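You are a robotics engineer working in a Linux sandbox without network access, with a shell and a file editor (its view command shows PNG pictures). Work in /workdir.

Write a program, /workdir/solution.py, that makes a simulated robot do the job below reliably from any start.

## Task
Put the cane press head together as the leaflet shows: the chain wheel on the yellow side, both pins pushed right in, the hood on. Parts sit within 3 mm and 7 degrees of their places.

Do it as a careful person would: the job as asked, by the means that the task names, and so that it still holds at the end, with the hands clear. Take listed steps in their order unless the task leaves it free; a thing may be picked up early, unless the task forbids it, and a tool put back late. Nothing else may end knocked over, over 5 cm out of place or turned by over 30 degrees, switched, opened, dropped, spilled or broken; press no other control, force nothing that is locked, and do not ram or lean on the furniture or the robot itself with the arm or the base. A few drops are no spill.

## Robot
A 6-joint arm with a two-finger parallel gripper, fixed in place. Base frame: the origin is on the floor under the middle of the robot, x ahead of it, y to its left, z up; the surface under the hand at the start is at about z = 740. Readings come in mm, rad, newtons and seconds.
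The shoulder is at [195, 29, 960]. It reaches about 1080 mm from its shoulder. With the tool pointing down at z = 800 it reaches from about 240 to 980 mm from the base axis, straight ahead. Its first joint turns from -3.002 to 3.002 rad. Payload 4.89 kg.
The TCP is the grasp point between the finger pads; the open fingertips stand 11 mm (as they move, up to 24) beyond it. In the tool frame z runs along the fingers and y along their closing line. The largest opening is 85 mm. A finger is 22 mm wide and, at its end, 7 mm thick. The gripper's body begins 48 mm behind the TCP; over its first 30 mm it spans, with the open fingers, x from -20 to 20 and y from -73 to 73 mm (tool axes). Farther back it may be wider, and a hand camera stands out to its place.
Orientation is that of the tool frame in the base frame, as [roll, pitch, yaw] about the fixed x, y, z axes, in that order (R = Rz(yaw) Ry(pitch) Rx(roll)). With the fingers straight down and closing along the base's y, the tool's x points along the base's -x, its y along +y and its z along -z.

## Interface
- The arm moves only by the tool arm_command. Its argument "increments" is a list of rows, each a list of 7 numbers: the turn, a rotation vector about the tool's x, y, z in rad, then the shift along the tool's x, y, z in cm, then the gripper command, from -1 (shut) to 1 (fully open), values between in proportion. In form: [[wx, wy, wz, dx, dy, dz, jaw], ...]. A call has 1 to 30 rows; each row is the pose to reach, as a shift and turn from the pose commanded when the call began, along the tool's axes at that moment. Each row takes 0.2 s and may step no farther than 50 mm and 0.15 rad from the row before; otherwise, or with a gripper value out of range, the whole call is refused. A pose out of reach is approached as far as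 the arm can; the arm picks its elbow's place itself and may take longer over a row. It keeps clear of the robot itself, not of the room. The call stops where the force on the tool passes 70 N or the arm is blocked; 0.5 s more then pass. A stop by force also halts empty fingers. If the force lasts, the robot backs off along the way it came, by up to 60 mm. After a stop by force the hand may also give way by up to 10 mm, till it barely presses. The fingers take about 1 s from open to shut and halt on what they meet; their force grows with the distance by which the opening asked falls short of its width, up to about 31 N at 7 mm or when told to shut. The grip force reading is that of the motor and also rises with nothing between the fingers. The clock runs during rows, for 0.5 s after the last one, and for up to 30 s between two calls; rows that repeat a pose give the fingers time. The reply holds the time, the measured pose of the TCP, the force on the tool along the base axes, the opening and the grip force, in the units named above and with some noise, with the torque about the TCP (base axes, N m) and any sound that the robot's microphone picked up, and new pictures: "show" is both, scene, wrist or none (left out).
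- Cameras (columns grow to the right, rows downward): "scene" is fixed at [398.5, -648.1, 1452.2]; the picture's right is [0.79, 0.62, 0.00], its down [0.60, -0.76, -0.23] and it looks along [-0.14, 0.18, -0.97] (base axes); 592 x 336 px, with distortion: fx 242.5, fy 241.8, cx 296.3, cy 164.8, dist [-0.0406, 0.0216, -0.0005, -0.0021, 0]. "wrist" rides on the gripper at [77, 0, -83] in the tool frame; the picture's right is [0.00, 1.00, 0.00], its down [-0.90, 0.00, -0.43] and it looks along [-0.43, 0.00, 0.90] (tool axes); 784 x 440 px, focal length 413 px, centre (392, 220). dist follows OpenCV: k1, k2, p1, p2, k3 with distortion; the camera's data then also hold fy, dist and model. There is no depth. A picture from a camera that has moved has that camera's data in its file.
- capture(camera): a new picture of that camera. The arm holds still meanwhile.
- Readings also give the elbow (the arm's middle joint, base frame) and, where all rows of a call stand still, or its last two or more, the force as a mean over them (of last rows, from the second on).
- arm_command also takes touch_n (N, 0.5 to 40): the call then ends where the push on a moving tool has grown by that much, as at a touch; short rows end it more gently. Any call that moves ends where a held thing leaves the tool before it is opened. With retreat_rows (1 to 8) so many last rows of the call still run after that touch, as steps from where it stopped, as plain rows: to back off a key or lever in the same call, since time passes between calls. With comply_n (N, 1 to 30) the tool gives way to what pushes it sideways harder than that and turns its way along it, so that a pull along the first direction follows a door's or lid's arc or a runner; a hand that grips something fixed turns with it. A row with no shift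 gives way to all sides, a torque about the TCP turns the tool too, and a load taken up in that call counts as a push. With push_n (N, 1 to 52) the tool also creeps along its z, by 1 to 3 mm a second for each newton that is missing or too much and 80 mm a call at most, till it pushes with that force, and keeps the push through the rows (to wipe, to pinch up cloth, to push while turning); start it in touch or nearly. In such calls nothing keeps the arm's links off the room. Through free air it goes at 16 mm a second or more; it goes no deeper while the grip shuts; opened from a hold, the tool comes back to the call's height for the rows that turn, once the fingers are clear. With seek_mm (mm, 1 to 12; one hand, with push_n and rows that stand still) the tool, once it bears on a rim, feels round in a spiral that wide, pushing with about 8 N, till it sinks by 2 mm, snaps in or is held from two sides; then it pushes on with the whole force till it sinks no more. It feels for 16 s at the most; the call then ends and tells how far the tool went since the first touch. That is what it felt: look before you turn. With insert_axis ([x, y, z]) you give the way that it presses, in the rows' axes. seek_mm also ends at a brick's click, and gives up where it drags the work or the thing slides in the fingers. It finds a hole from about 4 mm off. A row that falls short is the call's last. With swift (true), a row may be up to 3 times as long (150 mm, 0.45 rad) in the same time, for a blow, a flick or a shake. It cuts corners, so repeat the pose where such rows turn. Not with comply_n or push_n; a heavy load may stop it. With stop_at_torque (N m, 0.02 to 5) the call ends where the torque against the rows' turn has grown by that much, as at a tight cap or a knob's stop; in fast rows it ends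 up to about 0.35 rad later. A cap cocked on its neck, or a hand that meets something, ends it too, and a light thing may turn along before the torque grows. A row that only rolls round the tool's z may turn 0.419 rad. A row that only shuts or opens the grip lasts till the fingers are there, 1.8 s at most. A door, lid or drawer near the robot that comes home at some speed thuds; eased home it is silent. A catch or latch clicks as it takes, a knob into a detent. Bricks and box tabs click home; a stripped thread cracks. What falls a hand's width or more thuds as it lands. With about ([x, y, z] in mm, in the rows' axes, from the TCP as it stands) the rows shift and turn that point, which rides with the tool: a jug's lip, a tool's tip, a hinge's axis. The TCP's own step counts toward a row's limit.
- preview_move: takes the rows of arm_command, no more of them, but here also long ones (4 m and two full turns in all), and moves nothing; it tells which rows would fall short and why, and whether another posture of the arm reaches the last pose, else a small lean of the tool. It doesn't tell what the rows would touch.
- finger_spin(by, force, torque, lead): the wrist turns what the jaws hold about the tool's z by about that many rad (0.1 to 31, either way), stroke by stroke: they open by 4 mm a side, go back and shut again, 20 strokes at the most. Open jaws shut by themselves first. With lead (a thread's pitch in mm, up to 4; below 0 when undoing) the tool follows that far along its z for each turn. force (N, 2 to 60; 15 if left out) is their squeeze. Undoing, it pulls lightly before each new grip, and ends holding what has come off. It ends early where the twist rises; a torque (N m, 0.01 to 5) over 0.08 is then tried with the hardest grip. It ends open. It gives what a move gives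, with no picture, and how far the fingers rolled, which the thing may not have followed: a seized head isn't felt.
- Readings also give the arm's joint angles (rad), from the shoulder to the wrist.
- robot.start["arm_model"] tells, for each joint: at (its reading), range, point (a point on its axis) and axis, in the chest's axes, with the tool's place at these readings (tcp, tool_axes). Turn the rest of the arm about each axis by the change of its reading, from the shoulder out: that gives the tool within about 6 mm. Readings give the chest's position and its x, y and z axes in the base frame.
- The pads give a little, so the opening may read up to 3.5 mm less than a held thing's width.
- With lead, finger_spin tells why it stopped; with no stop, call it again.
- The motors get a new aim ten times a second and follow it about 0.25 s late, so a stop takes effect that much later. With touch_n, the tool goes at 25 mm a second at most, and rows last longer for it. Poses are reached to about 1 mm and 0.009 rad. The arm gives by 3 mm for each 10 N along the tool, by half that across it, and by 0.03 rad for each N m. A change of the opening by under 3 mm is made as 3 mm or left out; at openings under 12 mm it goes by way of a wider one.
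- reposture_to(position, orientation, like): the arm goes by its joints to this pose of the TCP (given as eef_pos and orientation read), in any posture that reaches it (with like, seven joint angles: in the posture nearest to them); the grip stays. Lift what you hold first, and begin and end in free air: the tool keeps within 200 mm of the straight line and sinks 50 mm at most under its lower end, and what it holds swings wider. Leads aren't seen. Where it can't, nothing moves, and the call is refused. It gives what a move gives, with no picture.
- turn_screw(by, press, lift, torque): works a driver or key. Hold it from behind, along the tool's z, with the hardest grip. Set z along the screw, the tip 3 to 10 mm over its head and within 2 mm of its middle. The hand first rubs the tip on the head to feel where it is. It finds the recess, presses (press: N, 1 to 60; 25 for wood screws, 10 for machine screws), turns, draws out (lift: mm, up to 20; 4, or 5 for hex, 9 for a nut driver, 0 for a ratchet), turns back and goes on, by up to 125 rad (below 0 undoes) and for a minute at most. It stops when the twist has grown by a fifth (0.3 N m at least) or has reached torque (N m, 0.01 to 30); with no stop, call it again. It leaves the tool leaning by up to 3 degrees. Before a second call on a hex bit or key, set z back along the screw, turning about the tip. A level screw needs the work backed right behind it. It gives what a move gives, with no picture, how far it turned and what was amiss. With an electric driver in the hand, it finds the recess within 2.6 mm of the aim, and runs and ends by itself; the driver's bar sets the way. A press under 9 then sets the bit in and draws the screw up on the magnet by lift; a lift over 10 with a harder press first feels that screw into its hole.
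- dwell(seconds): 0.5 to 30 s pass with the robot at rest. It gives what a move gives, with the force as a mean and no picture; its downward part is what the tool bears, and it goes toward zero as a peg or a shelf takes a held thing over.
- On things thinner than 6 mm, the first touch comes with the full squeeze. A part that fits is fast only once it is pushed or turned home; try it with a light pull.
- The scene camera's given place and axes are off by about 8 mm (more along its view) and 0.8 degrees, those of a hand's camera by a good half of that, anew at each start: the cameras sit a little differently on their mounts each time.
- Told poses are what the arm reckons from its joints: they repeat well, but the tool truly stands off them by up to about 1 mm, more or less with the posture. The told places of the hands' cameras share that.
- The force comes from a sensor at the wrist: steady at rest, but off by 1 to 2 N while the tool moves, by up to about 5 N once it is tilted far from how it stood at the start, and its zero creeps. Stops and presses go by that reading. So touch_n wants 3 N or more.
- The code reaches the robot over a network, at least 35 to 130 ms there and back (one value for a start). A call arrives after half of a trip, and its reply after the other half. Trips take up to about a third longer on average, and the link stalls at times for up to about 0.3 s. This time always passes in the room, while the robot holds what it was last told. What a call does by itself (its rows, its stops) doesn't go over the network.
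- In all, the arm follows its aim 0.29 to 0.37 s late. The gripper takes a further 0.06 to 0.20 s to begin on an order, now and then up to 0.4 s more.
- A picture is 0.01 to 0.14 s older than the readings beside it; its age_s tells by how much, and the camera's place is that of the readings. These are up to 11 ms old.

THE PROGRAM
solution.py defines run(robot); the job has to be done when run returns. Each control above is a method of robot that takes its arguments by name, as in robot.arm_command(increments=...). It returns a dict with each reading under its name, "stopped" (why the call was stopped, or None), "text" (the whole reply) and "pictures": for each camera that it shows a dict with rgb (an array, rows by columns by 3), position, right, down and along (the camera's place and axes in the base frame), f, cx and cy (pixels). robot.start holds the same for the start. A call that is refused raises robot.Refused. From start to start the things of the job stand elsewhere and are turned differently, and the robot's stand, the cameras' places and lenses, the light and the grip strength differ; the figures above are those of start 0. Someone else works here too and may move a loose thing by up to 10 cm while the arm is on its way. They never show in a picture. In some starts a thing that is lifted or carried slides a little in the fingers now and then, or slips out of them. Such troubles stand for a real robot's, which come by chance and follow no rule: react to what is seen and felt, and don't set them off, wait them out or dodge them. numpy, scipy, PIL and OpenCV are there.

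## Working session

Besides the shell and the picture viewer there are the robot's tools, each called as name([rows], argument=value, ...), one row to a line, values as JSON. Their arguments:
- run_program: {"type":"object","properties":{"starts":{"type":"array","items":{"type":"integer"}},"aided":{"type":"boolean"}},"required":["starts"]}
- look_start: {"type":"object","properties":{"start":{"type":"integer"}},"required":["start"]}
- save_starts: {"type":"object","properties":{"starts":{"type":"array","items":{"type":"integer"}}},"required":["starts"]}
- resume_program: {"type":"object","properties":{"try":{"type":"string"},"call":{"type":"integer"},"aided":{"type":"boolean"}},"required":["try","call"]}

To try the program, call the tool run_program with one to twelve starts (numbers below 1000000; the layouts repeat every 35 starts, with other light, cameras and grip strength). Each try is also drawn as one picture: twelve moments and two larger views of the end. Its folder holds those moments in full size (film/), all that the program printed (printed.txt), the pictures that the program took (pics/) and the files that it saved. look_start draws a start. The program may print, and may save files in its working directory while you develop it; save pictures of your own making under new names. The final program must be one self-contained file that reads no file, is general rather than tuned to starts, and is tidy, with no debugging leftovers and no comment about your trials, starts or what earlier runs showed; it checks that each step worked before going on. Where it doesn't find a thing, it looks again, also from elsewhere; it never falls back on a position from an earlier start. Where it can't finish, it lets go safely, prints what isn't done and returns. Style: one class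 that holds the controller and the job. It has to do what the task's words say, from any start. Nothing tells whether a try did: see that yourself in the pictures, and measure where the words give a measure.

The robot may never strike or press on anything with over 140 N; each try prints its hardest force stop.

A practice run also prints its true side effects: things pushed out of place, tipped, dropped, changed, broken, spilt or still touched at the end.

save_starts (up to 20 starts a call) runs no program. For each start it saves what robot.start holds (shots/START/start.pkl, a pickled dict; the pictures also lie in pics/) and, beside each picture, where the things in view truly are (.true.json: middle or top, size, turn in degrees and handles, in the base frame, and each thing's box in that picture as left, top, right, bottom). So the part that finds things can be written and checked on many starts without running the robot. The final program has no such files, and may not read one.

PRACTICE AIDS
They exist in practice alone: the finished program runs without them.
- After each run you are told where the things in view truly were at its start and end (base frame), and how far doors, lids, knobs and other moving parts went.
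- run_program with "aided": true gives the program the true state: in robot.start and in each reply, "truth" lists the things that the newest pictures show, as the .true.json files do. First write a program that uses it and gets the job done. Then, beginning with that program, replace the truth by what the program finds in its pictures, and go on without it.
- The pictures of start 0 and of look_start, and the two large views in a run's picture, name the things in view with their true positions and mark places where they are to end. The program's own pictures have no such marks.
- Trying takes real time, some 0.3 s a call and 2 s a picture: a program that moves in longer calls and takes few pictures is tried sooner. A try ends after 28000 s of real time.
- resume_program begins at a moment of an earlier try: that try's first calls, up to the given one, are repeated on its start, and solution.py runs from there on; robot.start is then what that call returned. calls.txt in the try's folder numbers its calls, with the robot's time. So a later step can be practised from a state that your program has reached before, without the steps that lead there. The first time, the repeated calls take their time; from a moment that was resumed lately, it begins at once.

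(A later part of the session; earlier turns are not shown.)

```bash
kill -- -$(cat /tmp/bash_jobs.1000/195202894e80/pid) 2>/dev/null; cd /workdir; cat tmp/o1.txt tmp/o2.txt; wc -l src/*.py; cat src/a_geometry.py src/b_models.py
```

```text
3 pan [R 0.3 5/0] [R 0.2 0/0] [R 0.2 0/0] [R 0.2 0/0]|bro FAIL(0 picks r=927)|bro [R 0.0 0/0] [R 0.0 0/0] [R 0.0 0/0] [R 0.0 0/0]|dri 3.7(30/0)|nyl [R 3.4 38/59] 1.8(7/7 d16)|nyl 1.0(0/0 d14)|pla FAIL(0 picks r=1071)|cap 1.5(8/7)|cap 0.7(0/0)|pin 4.9(19/11)|pin 4.0(12/11)|hoo FAIL(56 picks r=855) 104
4 pan [R 0.1 0/0] [R 0.1 0/0] [R 0.1 0/0] [R 0.1 0/0]|bro [R 0.9 22/0] [R 0.1 0/0] [R 0.1 0/0] [R 0.1 0/0]|bro [R 0.0 0/0] [R 0.1 0/0] [R 0.1 0/0] [R 0.1 0/0]|dri FAIL(178 picks r=868)|nyl 1.0(0/0 d14)|nyl [R 2.3 30/59] 1.1(0/0 d14)|pla 0.6(10/0)|cap 0.7(0/0)|cap 0.7(0/0)|pin [R 1.5 0/6] [R 1.1 6/6] [R 1.1 6/6] [R 1.1 6/6]|pin 5.0(18/11)|hoo FAIL(70 picks r=738) 152
9 pan [R 0.6 12/0] [R 0.0 0/0] [R 0.0 0/0] [R 0.0 0/0]|bro [R 0.1 0/0] [R 0.2 0/0] [R 0.2 0/0] [R 0.2 0/0]|bro [R 0.4 8/7] [R 0.2 0/0] [R 0.2 0/0] [R 0.2 0/0]|dri FAIL(240 picks r=691)|nyl 1.2(0/0 d14)|nyl FAIL(0 picks r=916)|pla 0.2(0/0)|cap 1.2(0/0)|cap 0.8(0/0)|pin [R 1.4 0/6] [R 1.3 6/6] [R 1.3 6/6] [R 1.3 6/6]|pin 4.2(11/11)|hoo FAIL(76 picks r=557) 145
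13 pan [R 0.5 10/0] [R 0.0 0/0] [R 0.0 0/0] [R 0.0 0/0]|bro [R 1.6 0/0] [R 0.2 0/0] [R 0.2 0/0] [R 0.2 0/0]|bro [R 0.1 0/0] [R 0.2 0/0] [R 0.2 0/0] [R 0.2 0/0]|dri 2.5(0/0)|nyl [R 3.2 44/45] 1.2(0/0 d14)|nyl 1.0(0/0 d14)|pla 0.2(0/0)|cap 1.4(22/0)|cap 0.8(0/0)|pin 6.1(25/24)|pin [R 1.5 0/6] [R 1.3 6/6] [R 1.3 6/6] [R 1.3 6/6]|hoo FAIL(72 picks r=766) 155
24 pan [R 0.1 0/0] [R 0.0 0/0] [R 0.0 0/0] [R 0.0 0/0]|bro [R 4.3 34/35] [R 0.2 0/0] [R 0.2 0/0] [R 0.2 0/0]|bro [R 0.1 0/0] [R 0.2 0/0] [R 0.2 0/0] [R 0.2 0/0]|dri FAIL(240 picks r=750)|nyl 1.1(0/0 d14)|nyl 1.1(0/0 d14)|pla 0.2(0/0)|cap [R 1.6 15/14] 5.6(55/35 d6)|cap 0.7(0/0)|pin [R 1.5 0/6] [R 1.3 6/6] [R 1.3 6/6] [R 1.3 6/6]|pin [R 1.5 0/6] [R 1.3 6/6] [R 1.3 6/6] [R 1.3 6/6]|hoo FAIL(76 picks r=611) 179
25 pan [R 1.8 32/40] [R 0.0 0/0] [R 0.0 0/0] [R 0.0 0/0]|bro [R 0.1 0/0] [R 0.2 0/0] [R 0.2 0/0] [R 0.2 0/0]|bro [R 0.1 0/0] [R 0.2 0/0] [R 0.2 0/0] [R 0.2 0/0]|dri FAIL(220 picks r=799)|nyl 2.0(8/7 d16)|nyl 1.1(0/0 d14)|pla 0.2(0/0)|cap 0.7(0/0)|cap 0.8(0/0)|pin [R 1.5 0/6] [R 1.7 6/6] [R 1.7 6/6] [R 1.7 6/6]|pin [R 1.5 0/6] [R 1.7 6/6] [R 1.7 6/6] [R 1.7 6/6]|hoo FAIL(77 picks r=649) 161
27 pan [R 0.4 9/0] [R 0.1 0/0] [R 0.1 0/0] [R 0.1 0/0]|bro [R 0.1 0/0] [R 0.1 0/0] [R 0.1 0/0] [R 0.1 0/0]|bro [R 0.2 0/0] [R 0.1 0/0] [R 0.1 0/0] [R 0.1 0/0]|dri 2.8(10/0)|nyl 1.1(0/0 d14)|nyl 1.2(0/0 d14)|pla 1.4(25/0)|cap [R 2.2 30/59] 0.7(0/0)|cap 5.5(54/35 d6)|pin 4.3(13/11)|pin 5.1(19/11)|hoo [R 0.0 0/0] [R 0.1 0/0] [R 0.1 0/0] [R 0.1 0/0] 146
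  195 src/a_geometry.py
  193 src/b_models.py
   82 src/c_pictures.py
  225 src/d_arm.py
  220 src/e_vision.py
  124 src/f_plan.py
 1039 total
"""Assembles the cane press head in the leaflet's order.

Everything is measured with the hand camera: colour masks propose where a part lies, and the edges of
its model, fitted to several pictures, give its pose. Lengths are in mm; poses are 4 x 4 matrices.
"""
import itertools
from functools import lru_cache
from types import SimpleNamespace as Record

import cv2
import numpy as np
from scipy.spatial import ConvexHull
from scipy.spatial.transform import Rotation

X, Y, Z = np.eye(3)
DEGREES = np.r_[1, 1, 1, np.radians([1, 1, 1])]  # turns a twist in mm and degrees into mm and rad
FIXTURE_SIZE = 200.0  # things with a longer diagonal stand level on the table
TABLE_GUESS = 740.0
TABLE_TINT = (-0.29, 0.15)  # log red/green and log blue/green of the table in white light
LINK_RADIUS = 60.0
TRAVEL_ROOM = 20.0
WORK_ROOM = 2.0
BACK_OFF = 45.0
FAINT, CONVINCING = 0.15, 0.4  # merits of a fit


# ---------------------------------------------------------------------------------------------- poses

def unit(v):
    v = np.asarray(v, float)
    return v / np.maximum(np.linalg.norm(v, axis=-1, keepdims=True), 1e-12)


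def pose(place=(0, 0, 0), axes=None):
    T = np.eye(4)
    T[:3, 3] = place
    if axes is not None:
        T[:3, :3] = axes
    return T


def shift(x=0.0, y=0.0, z=0.0):
    return pose((x, y, z))


def twist(v):
    """The pose made of a shift and a rotation vector."""
    return pose(v[:3], cv2.Rodrigues(np.array(v[3:], float))[0])


def untwist(T):
    return np.r_[T[:3, 3], Rotation.from_matrix(T[:3, :3]).as_rotvec()]


def turn(axis, degrees):
    return twist(np.r_[0, 0, 0, np.radians(degrees) * np.asarray(axis, float)])


def inv(T):
    return pose(-T[:3, :3].T @ T[:3, 3], T[:3, :3].T)


def apply(T, points):
    return np.asarray(points, float) @ T[:3, :3].T + T[:3, 3]


def moved(T, by):
    return pose(by) @ T


def nudged(T, v):
    """The pose shifted, and turned about its own place, along the base's axes."""
    return pose(T[:3, 3] + v[:3], twist(v)[:3, :3] @ T[:3, :3])


def distinct(poses, kind, count, degrees):
    """The first so many poses that differ from each other in attitude."""
    kept, taken = [], np.zeros((1, 3, 3))
    for T in poses:
        if len(kept) < count and (taken * T[:3, :3]).sum((1, 2)).max() < 1 + 2 * np.cos(np.radians(degrees)):
            kept.append(T)
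            taken = np.concatenate([taken, (T @ kind.symmetry)[:, :3, :3]])
    return kept


def gap(A, B):
    """Distance and angle (degrees) between two poses."""
    cosine = (np.trace(A[:3, :3].T @ B[:3, :3]) - 1) / 2
    return np.linalg.norm(A[:3, 3] - B[:3, 3]), np.degrees(np.arccos(np.clip(cosine, -1, 1)))


def lean(T):
    """Angle (degrees) between the tool's z and straight down."""
    return np.degrees(np.arccos(np.clip(-T[..., 2, 2], -1, 1)))


def tool_pose(place, closing, approach):
    return pose(place, np.c_[np.cross(closing, approach), closing, approach])


# --------------------------------------------------------------------------------------------- solids

def box(x0, x1, y0, y1, z0, z1):
    return np.array(list(itertools.product((x0, x1), (y0, y1), (z0, z1))), float)


def lathe(profile, n=20):
    """Corners of a round body about x, from (x, radius) pairs."""
    a = (np.arange(n) + 0.5) * 2 * np.pi / n
    return np.vstack([np.c_[np.full(n, x), r * np.cos(a), r * np.sin(a)] for x, r in profile])


def plate(a, b, radius, z0, z1):
    """Corners of a level plate with half sides a and b and rounded corners."""
    t = np.linspace(0, np.pi / 2, 4)
    quarter = np.c_[a - radius * (1 - np.cos(t)), b - radius * (1 - np.sin(t))]
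    return np.vstack([np.c_[quarter * (i, j), np.full(len(t), z)] for i in (1, -1) for j in (1, -1) for z in (z0, z1)])


def mirrored(piece, *axes):
    pieces = [piece]
    for axis in axes:
        pieces += [p * (1 - 2 * axis) for p in pieces]
    return pieces


def solid(pieces, spacing=None):
    """A union of convex pieces; with a spacing, also sample points on the edges that can be seen."""
    hulls = [ConvexHull(p) for p in pieces]
    planes = [h.equations[np.unique(h.equations.round(4) + 0.0, axis=0, return_index=True)[1]] for h in hulls]
    corners = np.vstack(pieces)
    body = Record(pieces=pieces, hulls=hulls, corners=corners, low=corners.min(0), high=corners.max(0),
                  planes=np.vstack(planes), first=np.cumsum([0] + [len(p) for p in planes[:-1]]))
    if spacing:
        sample_edges(body, spacing)
    return body


def sample_edges(body, spacing):
    rows = []
    for hull in body.hulls:
        for face, others in enumerate(hull.neighbors):
            for k, other in enumerate(others):
                n1, n2 = hull.equations[face, :3], hull.equations[other, :3]
                if face < other and n1 @ n2 < 0.9999:
                    a, b = hull.points[np.delete(hull.simplices[face], k)]
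                    n = max(1, round(np.linalg.norm(b - a) / spacing))
                    rows += [(a + (b - a) * (i + 0.5) / n, (b - a) / n, n1, n2) for i in range(n)]
    point, step, n1, n2 = np.array(rows).transpose(1, 0, 2)
    # How much of a small ring round an edge lies in the body tells a crease from a flush joint.
    t = (np.arange(48)[:, None] + 0.3) * np.pi / 24
    ring = point[:, None] + 0.05 * (np.cos(t) * n1[:, None] + np.sin(t) * np.cross(unit(step), n1)[:, None])
    filled = (distance(body, ring.reshape(-1, 3)) < 1e-6).reshape(len(point), -1).mean(1)
    crease = np.abs(filled - 0.5) > 0.1
    keep = (filled < 0.9) & (crease | ((n1 * n2).sum(1) > 0.8))
    keep &= np.isin(np.arange(len(point)), np.unique(point.round(2), axis=0, return_index=True)[1])
    body.point, body.step, body.n1, body.n2, body.crease = (v[keep] for v in (point, step, n1, n2, crease))


def skin(body, spacing):
    """Points spread over the body's surface."""
    points = []
    for hull in body.hulls:
        for a, b, c in hull.points[hull.simplices]:
            n = int(max(np.linalg.norm([b - a, c - a, c - b], axis=1)) / spacing) + 1
            i, j = np.nonzero(np.add.outer(np.arange(n + 1), np.arange(n + 1)) <= n)
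            points.append(a + np.outer(i / n, b - a) + np.outer(j / n, c - a))
    points = np.vstack([body.corners] + points)
    points = points[np.unique((points / spacing).round(), axis=0, return_index=True)[1]]
    return points[distance(body, points) > -1]


def distance(body, points):
    """A lower bound of each point's distance from the body; negative inside."""
    return np.maximum.reduceat(body.planes[:, :3] @ points.T + body.planes[:, 3:], body.first).min(0)


def hides(body, points, eye, grow):
    """Whether the body, grown by so much, stands between each point and the eye."""
    height = body.planes[:, :3] @ points.T + body.planes[:, 3:] - grow
    rate = body.planes[:, :3] @ (eye - points).T
    entering = rate < -1e-9
    t = -height / np.where(entering, rate, np.maximum(rate, 1e-9))
    enter = np.maximum.reduceat(np.where(entering, t, 0), body.first)
    leave = np.minimum.reduceat(np.where(entering, 1, t), body.first)
    return (np.maximum(enter, 0) < np.minimum(leave, 1)).any(0)


def visible_edges(body, eye):
    """Indices of the edge samples that show from the eye."""
    ray = eye - body.point
    front1, front2 = (ray * body.n1).sum(1) > 0, (ray * body.n2).sum(1) > 0
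    index = np.flatnonzero((body.crease & front1) | (front1 != front2))
    return index[~hides(body, body.point[index], eye, -0.08)]


# --------------------------------------------------------------------------------------------- models
# The frame's origin is on the table under its middle, with x towards the yellow cheek and y away from
# the lettering. Parts have their origin in the middle, pins in their head; rollers and pins lie along x.

CHEEK, POST_FACE, POST_TOP, SLOT_FLOOR, HOLE_HEIGHT = 60.0, 30.0, 166.0, 38.0, 142.8
BOARD_TOP = 10.0
LETTERING = box(-48, 48, -60, -38, 12, 12)
PIN_SHOULDER, PIN_TIP = 8.5, 77.5


def frame_pieces():
    post = np.vstack([box(52, 68, 13, POST_FACE, 12, POST_TOP - 4), box(56, 64, 17, 26, POST_TOP - 1, POST_TOP)])
    base = np.vstack([plate(99.6, 61.6, 3, 0, 11.4), box(-69, 69, -34, 34, 0, 12)])
    return ([base] + mirrored(post, X, Y) + mirrored(box(52, 68, -13, 13, 12, SLOT_FLOOR), X)
            + mirrored(box(-30, 30, 30, 33, 12, 15.5), Y))


def bearing_pieces(height, top_groove, bottom_groove):
    h, r = height / 2, 7.5
    arc = [(r * np.cos(a), r * np.sin(a)) for a in np.linspace(0, np.pi, 7)]
    strips = [np.array([(x, y, z) for x in (-12.8, 12.8) for y, depth in pair
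                        for z in (depth * bottom_groove - h, h - depth * top_groove)]) for pair in zip(arc, arc[1:])]
    return strips + mirrored(box(-12.8, 12.8, r, 12.2, -h, h), Y) + mirrored(box(8.8, 12.8, 12.2, 17, -h, h), X, Y)


def pan_pieces():
    corner = plate(44, 28, 5, -10, 10)
    return ([plate(44, 28, 5, -10, -8)] + mirrored(box(-39, 39, 26.3, 28, -10, 10), Y)
            + mirrored(box(42.3, 44, -23, 23, -10, 10), X)
            + mirrored(np.vstack([corner[(corner[:, :2] > 0).all(1)], box(39, 39, 26.3, 26.3, -10, 10),
                                  box(42.3, 42.3, 23, 23, -10, 10)]), X, Y))


def roller_pieces(chain_wheel):
    pieces = [lathe([(-46, 18), (-44, 20), (44, 20), (46, 18)], 24), lathe([(-77, 7), (77, 7)], 16)]
    return pieces + [lathe([(77, 20), (81.5, 20)], 24)] * chain_wheel


def pin_pieces():
    return [lathe([(-8.5, 8), (-6.5, 10), (PIN_SHOULDER, 10)]),
            lathe([(PIN_SHOULDER, 3), (PIN_TIP - 5, 3), (PIN_TIP, 0.6)], 12)]


def hood_pieces():
    knob = [lathe([(-1.5, 9.5), (2, 13), (16, 13), (19, 10)]), lathe([(-7.5, 6), (-1.5, 6)], 12)]
    return [plate(72.5, 34.5, 2.5, -19, -7.5)] + [apply(turn(Y, -90), p) for p in knob]


def leaflet_pieces():
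    return [np.vstack([box(-210, 210, -96, 96, 0, 0), box(-210, 210, 56, 58, 265, 265)])]


def fingertip(opening):
    """How far the fingertips stand beyond the TCP: the fingers swing on links."""
    return np.sqrt(56.6 ** 2 - (opening / 2 - 5.4) ** 2) - 31.8


@lru_cache(maxsize=None)
def hand(opening):
    """The gripper and its cameras in the tool frame, with points on them for collision checks."""
    h, tip = opening / 2, fingertip(opening)
    finger = [box(-11, 11, h, h + 7.5, tip - 38, tip), box(-8, 8, h + 7, h + 13.5, tip - 40, tip - 5),
              np.vstack([box(-19.5, 19.5, h + 1, h + 14, tip - 50, tip - 39), box(-19.5, 19.5, 7, 19, -85, -75)]),
              np.vstack([box(-19.5, 19.5, h + 7, h + 30, tip - 54, tip - 41), box(-19.5, 19.5, 40, 62 + h / 5, -95, -72)])]
    palm = np.vstack([box(-19, 19, -21, 21, -50, -48), box(-19, 19, -43, 43, -100, -72)])
    base = apply(turn(Y, 90), lathe([(96, 38), (200, 40)], 12))
    camera = apply(shift(83, 0, -104) @ turn(Y, -25.5), box(-14, 14, -14, 14, -14, 14))
    stalk = np.vstack([box(36, 38, -6, 6, -134, -120), box(70, 72, -6, 6, -118, -104)])
    gripper = [p for piece in finger for p in mirrored(piece, Y)] + [palm]
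    body = solid(gripper)
    body.skin = skin(solid(gripper + [base, camera, stalk, box(-57, -30, -21, 21, -130, -84)]), 6.0)
    return body



def grips(tip, closing, down, width, leans=(0,), cost=0.0, sides=(1, -1)):
    """Grips with the fingertips' middle at a point of the part, leaning about the closing line."""
    approaches = [apply(turn(closing, angle), down) for angle in leans]
    return [Record(pose=tool_pose(tip - approach * fingertip(width), closing * side, approach), width=width, cost=cost)
            for approach in approaches for side in sides]


def bearing_grips(height):
    half, found = np.array([12.8, 17, height / 2]), []
    for end, (overlap, cost) in itertools.product((Z, -Z), ((12, 0), (8.5, 0.5))):
        found += grips(end * (half[2] - overlap), X, -end, 25.6, (0, 8, -8, 16, -16, 25, -25, 35, -35), cost)
    for closing, angle, margin in itertools.product((X, Y), range(0, 360, 15), (3.5, 7)):
        approach = apply(turn(closing, angle), -Z)
        spare = half - margin - 11 * np.abs(np.cross(closing, approach))
        depth = min(4, *(spare[k] / abs(approach[k]) for k in range(3) if abs(approach[k]) > 0.3))
        found += grips(approach * depth, closing, approach, 2 * half @ closing, cost=1 + max(0, -depth) / 4)
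    return found


def pan_grips():
    leans, found = (0, 10, -10, 20, -20, 30, -30, 40, -40), []
    for x, (z, cost) in itertools.product((0, 8, -8, 11, -11, 25, -25), ((-2, 0), (2, 0.6))):
        found += grips(np.array([x, 0, z]), Y, -Z, 56, leans if abs(x) in (0, 25) else (0, 4, -4), cost + abs(x) / 50)
    for wall in (43.2 * X, -43.2 * X, 27.2 * Y, -27.2 * Y):
        found += grips(wall + Z, unit(wall), -Z, 1.7, leans, 3)
    return found


def roller_grips():
    found = []
    for spin, x, (depth, cost) in itertools.product(range(-40, 41, 5), (0, 9, -9, 11, -11), ((12, 0), (8, 0.5), (5, 1.2))):
        across, down = apply(turn(X, spin), [Y, -Z])
        found += grips(x * X + depth * down, across, down, 40, cost=cost + abs(x) / 30, sides=np.sign([-x]) if x else (1, -1))
    return found


def pin_grips():
    found = []
    for spin, (depth, cost) in itertools.product((0, 15, -15, 30, -30), ((9, 0), (5.5, 0.6))):
        across, down = apply(turn(X, spin), [Y, -Z])
        for angle in (0, -12, -24, -36, 15):
            approach = apply(turn(across, angle), down)
            tip = approach * depth + X * (PIN_SHOULDER - 1 - 11 * np.cos(np.radians(angle)) - depth * max(0, approach[0]))
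            found += grips(tip, across, approach, 20, cost=cost + (angle > 0), sides=(1,))
    return found


def hood_grips():
    return [grip for yaw, angle in itertools.product(range(0, 180, 30), (0, 12, -12, 24, -24, 36, -36))
            for grip in grips(Z * (11 * np.sin(np.radians(abs(angle))) - 2), apply(turn(Z, yaw), X), -Z, 26, (angle,),
                              np.sin(np.radians(yaw)) / 2)]


def make_kind(name, pieces, patches, spacing, symmetry=(), **traits):
    """A kind of thing.

    patches: convex pieces and their colours; symmetry: turns that leave it the same; rests and tilts: how it
    may lie; lifts: how high a stand may hold it; spins: whether it is round about x; slide: how far it may
    run down its guides when let go.
    """
    body = solid(pieces, spacing)
    kind = Record(name=name, body=body, patches=patches, symmetry=np.array([np.eye(4), *symmetry]), grips=[],
                  skin=skin(body, max(4.0, spacing)), size=float(np.linalg.norm(body.high - body.low)),
                  rests=[np.eye(4)], tilts=[np.eye(4)], lifts=(0,), spins=False, slide=0, stand=None)
    vars(kind).update(traits)
    return kind


def tilts(degrees):
    return [np.eye(4)] + [turn(axis, degrees) for axis in (X, -X, Y, -Y)]


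def bearing_kind(name, colour, height, top_groove, bottom_groove):
    symmetry = [turn(Z, 180)] + [turn(X, 180), turn(Y, 180)] * (top_groove == bottom_groove)
    patch = box(-12.3, 12.3, -16, 16, 0.5 - height / 2, height / 2 - 0.5)
    return make_kind(name, bearing_pieces(height, top_groove, bottom_groove), [(colour, patch)], 2.5, symmetry,
                     rests=[np.eye(4), turn(X, 90), turn(Y, 90), turn(X, 180)], tilts=tilts(22),
                     grips=bearing_grips(height), slide=60)


def make_kinds():
    half = [turn(Z, 180)]
    frame, drive, pin, hood, leaflet = frame_pieces(), roller_pieces(True), pin_pieces(), hood_pieces(), leaflet_pieces()
    posts = [("yellow" if post[0, 0] > 0 else "green", post) for post in frame[1:5]]
    board = box(-130, 130, -150, 150, 0, BOARD_TOP)
    steel = [("pale", piece) for piece in drive[:2]]
    roller_stand = make_kind("stand", mirrored(box(52, 68, -16, 16, -28, 0), X), [], 8)
    pin_stand = make_kind("stand", [box(11.5, 21, -10, 10, -19, 1), box(61, 72, -10, 10, -19, 1)], [], 8)
    roller = dict(lifts=(0, 8), spins=True, grips=roller_grips(), stand=roller_stand)
    kinds = [make_kind("frame", frame, [("green", frame[0])] + posts, 5),
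             make_kind("leaflet", leaflet, [("paper", leaflet[0])], 14),
             make_kind("board", [board], [("wood", board)], 12, half),
             make_kind("hood", hood, [("pale", plate(72.5, 34.5, 2.5, -8, -7.5)), ("dark", hood[1])], 4, half,
                       tilts=tilts(10), grips=hood_grips()),
             make_kind("drive roller", drive, steel + [("dark", drive[2])], 4, **roller),
             make_kind("plain roller", drive[:2], steel, 4, half, **roller),
             make_kind("pan", pan_pieces(), [("pale", plate(44, 28, 5, 9, 10))], 4, half, tilts=tilts(11), grips=pan_grips()),
             make_kind("pin", pin, [("red", pin[0]), ("pale", pin[1])], 3, tilts=[np.eye(4), turn(Y, 6)], lifts=(0, 9),
                       spins=True, grips=pin_grips(), stand=pin_stand),
             bearing_kind("nylon bearing", "pale", 42, 1, 1),
             bearing_kind("cap bearing", "dark", 36, 0, 1),
             bearing_kind("bronze bearing", "bronze", 22, 1, 0)]
    return {kind.name: kind for kind in kinds}


def leaflet_steps():
    """The parts in the leaflet's order, each with its seat in the frame and the way in which it goes in."""
    def one(name, height):
        return [Record(name=name, seat=shift(z=height), way=-Z)]

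    def pair(name, height):
        return [Record(name=name, seat=shift(x, 0, height), way=-Z) for x in (CHEEK, -CHEEK)]

    pins = [Record(name="pin", seat=shift(x, -POST_FACE - PIN_SHOULDER, HOLE_HEIGHT) @ turn(Z, 90), way=Y)
            for x in (CHEEK, -CHEEK)]
    return (one("pan", 22) + pair("bronze bearing", 49) + one("drive roller", 59.7) + pair("nylon bearing", 81)
            + one("plain roller", 101.7) + pair("cap bearing", 120) + pins + one("hood", 177))
```

```bash
cd /workdir; cat src/c_pictures.py src/d_arm.py
```

```text
# ------------------------------------------------------------------------------------------- pictures

def told_camera(picture):
    axes = np.c_[picture["right"], picture["down"], picture["along"]]
    return pose(picture["position"], Rotation.from_matrix(axes).as_matrix())


def pixels(view, points):
    return view.centre + view.f * points[..., :2] / np.maximum(points[..., 2:], 1.0)


def sample(image, uv):
    return cv2.remap(image, uv.astype(np.float32), None, cv2.INTER_LINEAR)


def outline(view, points):
    """The picture's polygon for a convex piece given in camera axes, in sixteenths of a pixel."""
    front = points[:, 2] > 10
    if not front.all():
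        a, b = points[front][:, None], points[~front][None]
        points = np.vstack([points[front], (a + (b - a) * (a[..., 2:] - 10) / (a[..., 2:] - b[..., 2:])).reshape(-1, 3)])
    return cv2.convexHull((16 * pixels(view, points)).astype(np.int32)) if len(points) else np.full((1, 1, 2), -99)


def draw(view, pieces, M, margin=0):
    """The mask of convex pieces that stand at M in camera axes."""
    mask = np.zeros(view.rgb.shape[:2], np.uint8)
    for piece in pieces:
        cv2.fillConvexPoly(mask, outline(view, apply(M, piece)).astype(np.int32), 1, shift=4)
    return cv2.dilate(mask, np.ones((2 * margin + 1,) * 2, np.uint8)) > 0


def sum_inside(image, polygon):
    low = np.maximum(polygon.min((0, 1)) // 16, 0)
    high = np.maximum(polygon.max((0, 1)) // 16 + 2, 0)
    crop = image[low[1]:high[1], low[0]:high[0]]
    if not crop.size:
        return 0.0
    mask = cv2.fillConvexPoly(np.zeros(crop.shape, np.uint8), (polygon - 16 * low).astype(np.int32), 1, shift=4)
    return cv2.mean(crop, mask)[0] * cv2.countNonZero(mask)


def colour_masks(rgb, table_tint):
    """How well each pixel matches each colour, from -1 to 1. The table serves as the colour reference."""
    log = np.log(cv2.GaussianBlur(rgb, (0, 0), 0.8) + 4)
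    u = log[..., 0] - log[..., 1] - table_tint[0] + TABLE_TINT[0]
    v = log[..., 2] - log[..., 1] - table_tint[1] + TABLE_TINT[1]
    on_table = np.hypot(u - TABLE_TINT[0], v - TABLE_TINT[1]) < 0.1
    light = log[..., 1] - (np.percentile(log[..., 1][on_table], 60) if on_table.mean() > 0.02 else 5.0)

    def every(*margins):
        return np.clip(np.minimum.reduce(margins), -1, 1).astype(np.float32)

    grey = every((u + 0.15) / 0.04, (0.12 - u) / 0.04, (v + 0.19 - 0.1 * np.clip(light, -0.4, 0.3)) / 0.04, (0.12 - v) / 0.04)
    olive = every((u + 0.2) / 0.05, (0.08 - u) / 0.04, (0.08 - v) / 0.05, (-0.5 - light) / 0.1)
    masks = dict(
        table=every((-0.16 - u) / 0.04, (v - 0.05) / 0.04),
        wood=every(u / 0.03, (0.42 - u) / 0.06, (-0.16 - v) / 0.04, (v + 0.75) / 0.1),
        green=every((-0.13 - u) / 0.06, (-0.1 - v) / 0.06),
        yellow=every(u / 0.06, (0.38 - u) / 0.06, (-0.65 - v) / 0.12),
        red=every((u - 0.42) / 0.1, (v + 0.55) / 0.1),
        paper=grey,
        pale=np.minimum(grey, np.clip((light + 0.55) / 0.15, -0.3, 1)),
        dark=np.maximum(every(grey, (-0.3 - light) / 0.12), every((-1.0 - light) / 0.2, (v + 0.5) / 0.1)),
        bronze=np.maximum(every((u - 0.1) / 0.05, (-0.47 + 0.1 * np.clip(light, -0.6, 0.4) - v) / 0.07), np.minimum(olive, 0.2)))
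    return {colour: cv2.medianBlur(mask.astype(np.float32), 5) for colour, mask in masks.items()}


def find_edges(view, uv, normal, reach):
    """Offset along each normal to the best edge within reach (pixels), and how clear that edge is (0 to 1)."""
    s = np.arange(-reach - 1, reach + 1.01, 0.5)
    line = uv[:, None] + normal[:, None] * s[:, None]
    along = normal[:, None, ::-1] * (1, -1)
    profile = sum(sample(view.smooth, line + k * along) for k in (-1.2, 0, 1.2)) / 3
    slope = np.linalg.norm(profile[:, 2:] - profile[:, :-2], axis=2)
    before, here, after = slope[:, :-2], slope[:, 1:-1], slope[:, 2:]
    clear = np.clip((here - 1.2) / (0.07 * profile[:, 2:-2].mean(2) + 2), 0, 4) * ((here >= before) & (here >= after))
    k = np.arange(len(uv)), (np.sqrt(clear) * np.exp(-(s[2:-2] / reach) ** 2)).argmax(1)
    fraction = (before[k] - after[k]) / np.minimum(before[k] - 2 * here[k] + after[k], -1e-6)
    return s[2:-2][k[1]] + 0.25 * np.clip(fraction, -1, 1), np.minimum(clear[k], 1)

class CanePress:
    """The robot's controller, its picture of the table, and the job."""

    def __init__(self, robot):
        self.robot = robot
        self.reply = robot.start
        self.aim = self.measured()
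        self.opening = 85.0
        self.arm = self.read_arm(robot.start)
        self.mount = inv(self.aim) @ told_camera(robot.start["pictures"]["wrist"])
        self.mount_error = np.eye(4)
        self.table_z = TABLE_GUESS
        self.table_tint = TABLE_TINT
        self.table_edge = None
        self.kinds = make_kinds()
        self.frame = None
        self.things = []
        self.held = None

    # ------------------------------------------------------------------------------------ kinematics

    @staticmethod
    def read_arm(start):
        model = start["arm_model"]
        chest = pose(start["chest position"], np.transpose(start["chest axes"]))
        used = np.flatnonzero(np.linalg.norm(model["axis"], axis=1) > 0.5)
        tool = pose(model["tcp"], Rotation.from_matrix(np.transpose(model["tool_axes"])).as_matrix())
        return Record(at=np.array(model["at"])[used], range=np.array(model["range"])[used], tool=chest @ tool,
                      point=apply(chest, model["point"])[used], axis=unit(model["axis"] @ chest[:3, :3].T)[used])

    def forward(self, q):
        """Tool poses, joint places and joint axes for rows of joint angles."""
        T = np.tile(np.eye(4), (len(q), 1, 1))
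        points, axes = np.zeros((2, len(q), 6, 3))
        for j, (point, axis) in enumerate(zip(self.arm.point, self.arm.axis)):
            points[:, j], axes[:, j] = T[:, :3, :3] @ point + T[:, :3, 3], T[:, :3, :3] @ axis
            joint = np.tile(np.eye(4), (len(q), 1, 1))
            joint[:, :3, :3] = Rotation.from_rotvec(np.outer(q[:, j] - self.arm.at[j], axis)).as_matrix()
            joint[:, :3, 3] = point - joint[:, :3, :3] @ point
            T = T @ joint
        return T @ self.arm.tool, points, axes

    def joints(self, poses):
        """Joint angles for tool poses, elbow up, and whether each pose is reached with room to spare."""
        poses = np.reshape(poses, (-1, 4, 4))
        out = poses[:, :2, 3] - self.arm.point[0, :2]
        bearing = np.arctan2(out[:, 1], out[:, 0]) - 0.17
        q = np.tile([0.0, 0.4, 1.5, 1.9, np.pi / 2, 0.0], (len(poses), 1))
        q[:, 0], q[:, 5] = bearing, bearing - np.arctan2(-poses[:, 1, 0], -poses[:, 0, 0])
        for _ in range(14):
            T, points, axes = self.forward(q)
            twist_left = Rotation.from_matrix(poses[:, :3, :3] @ T[:, :3, :3].transpose(0, 2, 1)).as_rotvec()
            error = np.hstack([(poses[:, :3, 3] - T[:, :3, 3]) / 400, twist_left])
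            if np.abs(error).max() < 1e-5:
                break
            J = np.concatenate([np.cross(axes, T[:, None, :3, 3] - points) / 400, axes], axis=2)
            step = np.linalg.solve(J @ J.transpose(0, 2, 1) + 1e-4 * np.eye(6), J @ error[..., None])[..., 0]
            q += step / np.maximum(1, np.abs(step).max(1, keepdims=True) / 0.5)
            q[:, 2] = np.maximum(q[:, 2], 0.1)
        q[:, 5] = (q[:, 5] + np.pi) % (2 * np.pi) - np.pi
        inside = ((q > self.arm.range[:, 0] + 0.15) & (q < self.arm.range[:, 1] - 0.15)).all(1)
        return q, inside & (np.abs(error).max(1) < 2e-3) & (q[:, 2] > 0.3) & (np.sin(q[:, 4]) > 0.35)

    def reaches(self, *poses):
        return self.joints(poses)[1].all()

    def outward(self, place):
        """The level direction from the robot to a place."""
        return unit((place - self.arm.point[0]) * (1, 1, 0))

    # ------------------------------------------------------------------------------------- clearance

    def clearance(self, points, ignore=(), reach=30.0):
        """The least distance, up to reach, from the points to the table and the things on it."""
        least = min(reach, points[:, 2].min() - self.table_z)
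        for thing in self.things:
            if thing is not self.held and not any(thing is other for other in ignore):
                local = apply(inv(thing.pose), points)
                near = ((local > thing.kind.body.low - least) & (local < thing.kind.body.high + least)).all(1)
                if near.any():
                    least = min(least, distance(thing.kind.body, local[near]).min())
            if least < 0:
                break
        return least

    def hand_room(self, T, opening, ignore=()):
        """Clearance of the hand at a pose. Small things are also tried against the fingers, point by point."""
        body = hand(round(opening))
        least = self.clearance(apply(T, body.skin), ignore, 12.0)
        for thing in self.others(ignore):
            if 0 < least and thing is not self.held and gap(thing.pose, T)[0] < 70 + thing.kind.size / 2 < 170:
                least = min(least, distance(body, apply(inv(T) @ thing.pose, thing.kind.skin)).min())
        return least

    def arm_room(self, q):
        """Clearance of the forearm and the wrist, taken as a chain of balls."""
        points = self.forward(np.reshape(q, (-1, 6)))[1]
        balls = np.linspace(points[:, 2:5], points[:, 3:6], 8).reshape(-1, 3)
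        return self.clearance(balls, reach=LINK_RADIUS + 30) - LINK_RADIUS

    def room(self, T):
        """Clearance of the hand as it is now, with what it holds, at a pose."""
        points = hand(round(self.width())).skin
        if self.held:
            points = np.vstack([points, apply(self.held.in_hand, self.held.kind.skin)])
        return self.clearance(apply(T, points))

    # ---------------------------------------------------------------------------------------- motion

    def measured(self):
        return pose(self.reply["eef_pos"], Rotation.from_euler("xyz", self.reply["orientation"]).as_matrix())

    def width(self):
        return self.reply["opening"] if self.held else self.opening

    def follow(self, poses, **options):
        """Runs through the poses, a row each. Returns False if the arm was stopped on the way."""
        while poses:
            rows = [untwist(inv(self.aim) @ poses[0])]
            for T in poses[1:30]:
                row = untwist(inv(self.aim) @ T)
                if np.linalg.norm(row[3:] - rows[-1][3:]) > 0.149:
                    break
                rows.append(row)
            jaw = self.opening / 42.5 - 1
            increments = [[float(v) for v in (*row[3:], *row[:3] / 10, jaw)] for row in rows]
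            self.reply = self.robot.arm_command(increments=increments, **options)
            wanted, poses = poses[len(rows) - 1], poses[len(rows):]
            miss = untwist(inv(wanted) @ self.measured())
            arrived = not self.reply["stopped"] and np.linalg.norm(miss[:3]) < 8
            trust = 0 if options else 0.4 if np.linalg.norm(miss[:3]) < 1.3 else 0.9
            self.aim = wanted @ twist(miss * trust) if arrived else self.measured()
            if self.held and self.opening == 0:
                self.mind_grip()
            if not arrived:
                return False
        return True

    def mind_grip(self):
        """Keeps the held part's pose up to date, and notices when it has left the fingers."""
        self.held.pose = self.measured() @ self.held.in_hand
        if self.reply["opening"] < self.held.width - 6 or (self.reply["stopped"] and self.reply["opening"] < 1):
            name = self.held.kind.name
            self.forget(self.held)
            self.held = None
            raise RuntimeError(f"the {name} slipped out of the fingers")

    def forget(self, thing):
        self.things = [other for other in self.things if other is not thing]

    def line(self, T, step=30.0, **options):
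        """A straight move."""
        v = untwist(inv(self.aim) @ T)
        n = int(max(np.linalg.norm(v[:3]) / step, np.linalg.norm(v[3:]) / 0.1)) + 1
        return self.follow([self.aim @ twist(v * i / n) for i in range(1, n + 1)], **options)

    def creep(self, T, touch, slow_start=0.0, slow_end=0.0):
        """A straight move that ends at a touch, slowest over its first and last stretches (mm)."""
        v = untwist(inv(self.aim) @ T)
        length, done, poses = max(np.linalg.norm(v[:3]), 0.1), 0.0, []
        while done < length:
            slow = done < slow_start or done > length - slow_end - 0.01
            done = min(length, done + 1.4 if slow else min(done + 12, length - slow_end))
            poses.append(self.aim @ twist(v * done / length))
        return self.follow(poses, touch_n=touch)

    def set_fingers(self, opening):
        self.opening = min(opening, 85.0)
        self.follow([self.aim])

    def leg(self, q0, q1):
        """Rows from one posture to another, starting and ending gently."""
        poses = self.forward(np.linspace(q0, q1, 41))[0]
        steps = np.array([gap(a, b) for a, b in zip(poses, poses[1:])])
        effort = np.r_[0, np.cumsum((steps / (47, 7.9)).max(1) + 1e-9)]
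        n = int(effort[-1] + 1.1) + 1
        pace = np.cumsum(np.minimum(1, 0.45 * np.minimum(np.arange(n) + 1, n - np.arange(n))))
        share = np.interp(pace / pace[-1] * effort[-1], effort, np.linspace(0, 1, 41))
        return q0 + np.outer(share, q1 - q0)

    def raised(self, T, height):
        """The pose lifted to at least this height over the table, and drawn in as far as the arm needs."""
        T = moved(T, Z * max(0, self.table_z + height - T[2, 3]))
        options = [moved(T, -self.outward(T[:3, 3]) * d) for d in range(0, 300, 15)]
        return options[self.joints(options)[1].argmax()]

    def travel(self, T):
        """Goes to a pose by the lowest way that keeps clear of everything."""
        ends = self.room(self.aim), self.room(T)
        best = None
        for height in (0, 130, 190, 250, 300, 350, 420):
            way = [self.aim] + [self.raised(S, height) for S in (self.aim, T) if S[2, 3] < self.table_z + height - 5] + [T]
            stops = self.joints(way)[0]
            q = np.vstack([self.leg(a, b) for a, b in zip(stops, stops[1:])])
            fine = np.vstack([(np.vstack([stops[:1], q[:-1]]) + q) / 2, q[:-1]])
            spare = self.arm_room(fine) - 10
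            for S in self.forward(fine)[0]:
                wanted = min(TRAVEL_ROOM, *(end - 2 + 0.15 * gap(S, E)[0] for end, E in zip(ends, (self.aim, T))))
                spare = min(spare, self.room(S) - wanted)
                if best and spare < best[0]:
                    break
            if best is None or spare > best[0]:
                best = spare, q
            if spare >= 0:
                break
        if best[0] < -10:
            raise RuntimeError("no clear way for the arm")
        if not self.follow(list(self.forward(best[1])[0][:-1]) + [T, T]):
            raise RuntimeError("the arm was stopped on its way")

    def viewpoint(self, target, range_, slant=0.0, roll=0.0):
        """A tool pose from which the camera looks at the target, leaning outwards at least by slant."""
        out = self.outward(target)
        side = np.cross(Z, out)
        options = []
        for extra, further in itertools.product(range(0, 45, 7), (0, 60)):
            T = turn(side, -slant - extra) @ tool_pose((0, 0, 0), side, -Z) @ turn(Z, roll)
            camera = T @ self.mount
            options.append(moved(T, target - camera[:3, 2] * (range_ + further) - camera[:3, 3]))
        for T, q, reached in zip(options, *self.joints(options)):
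            if reached and self.room(T) > TRAVEL_ROOM and self.arm_room(q) > TRAVEL_ROOM:
                return T
        return None
```

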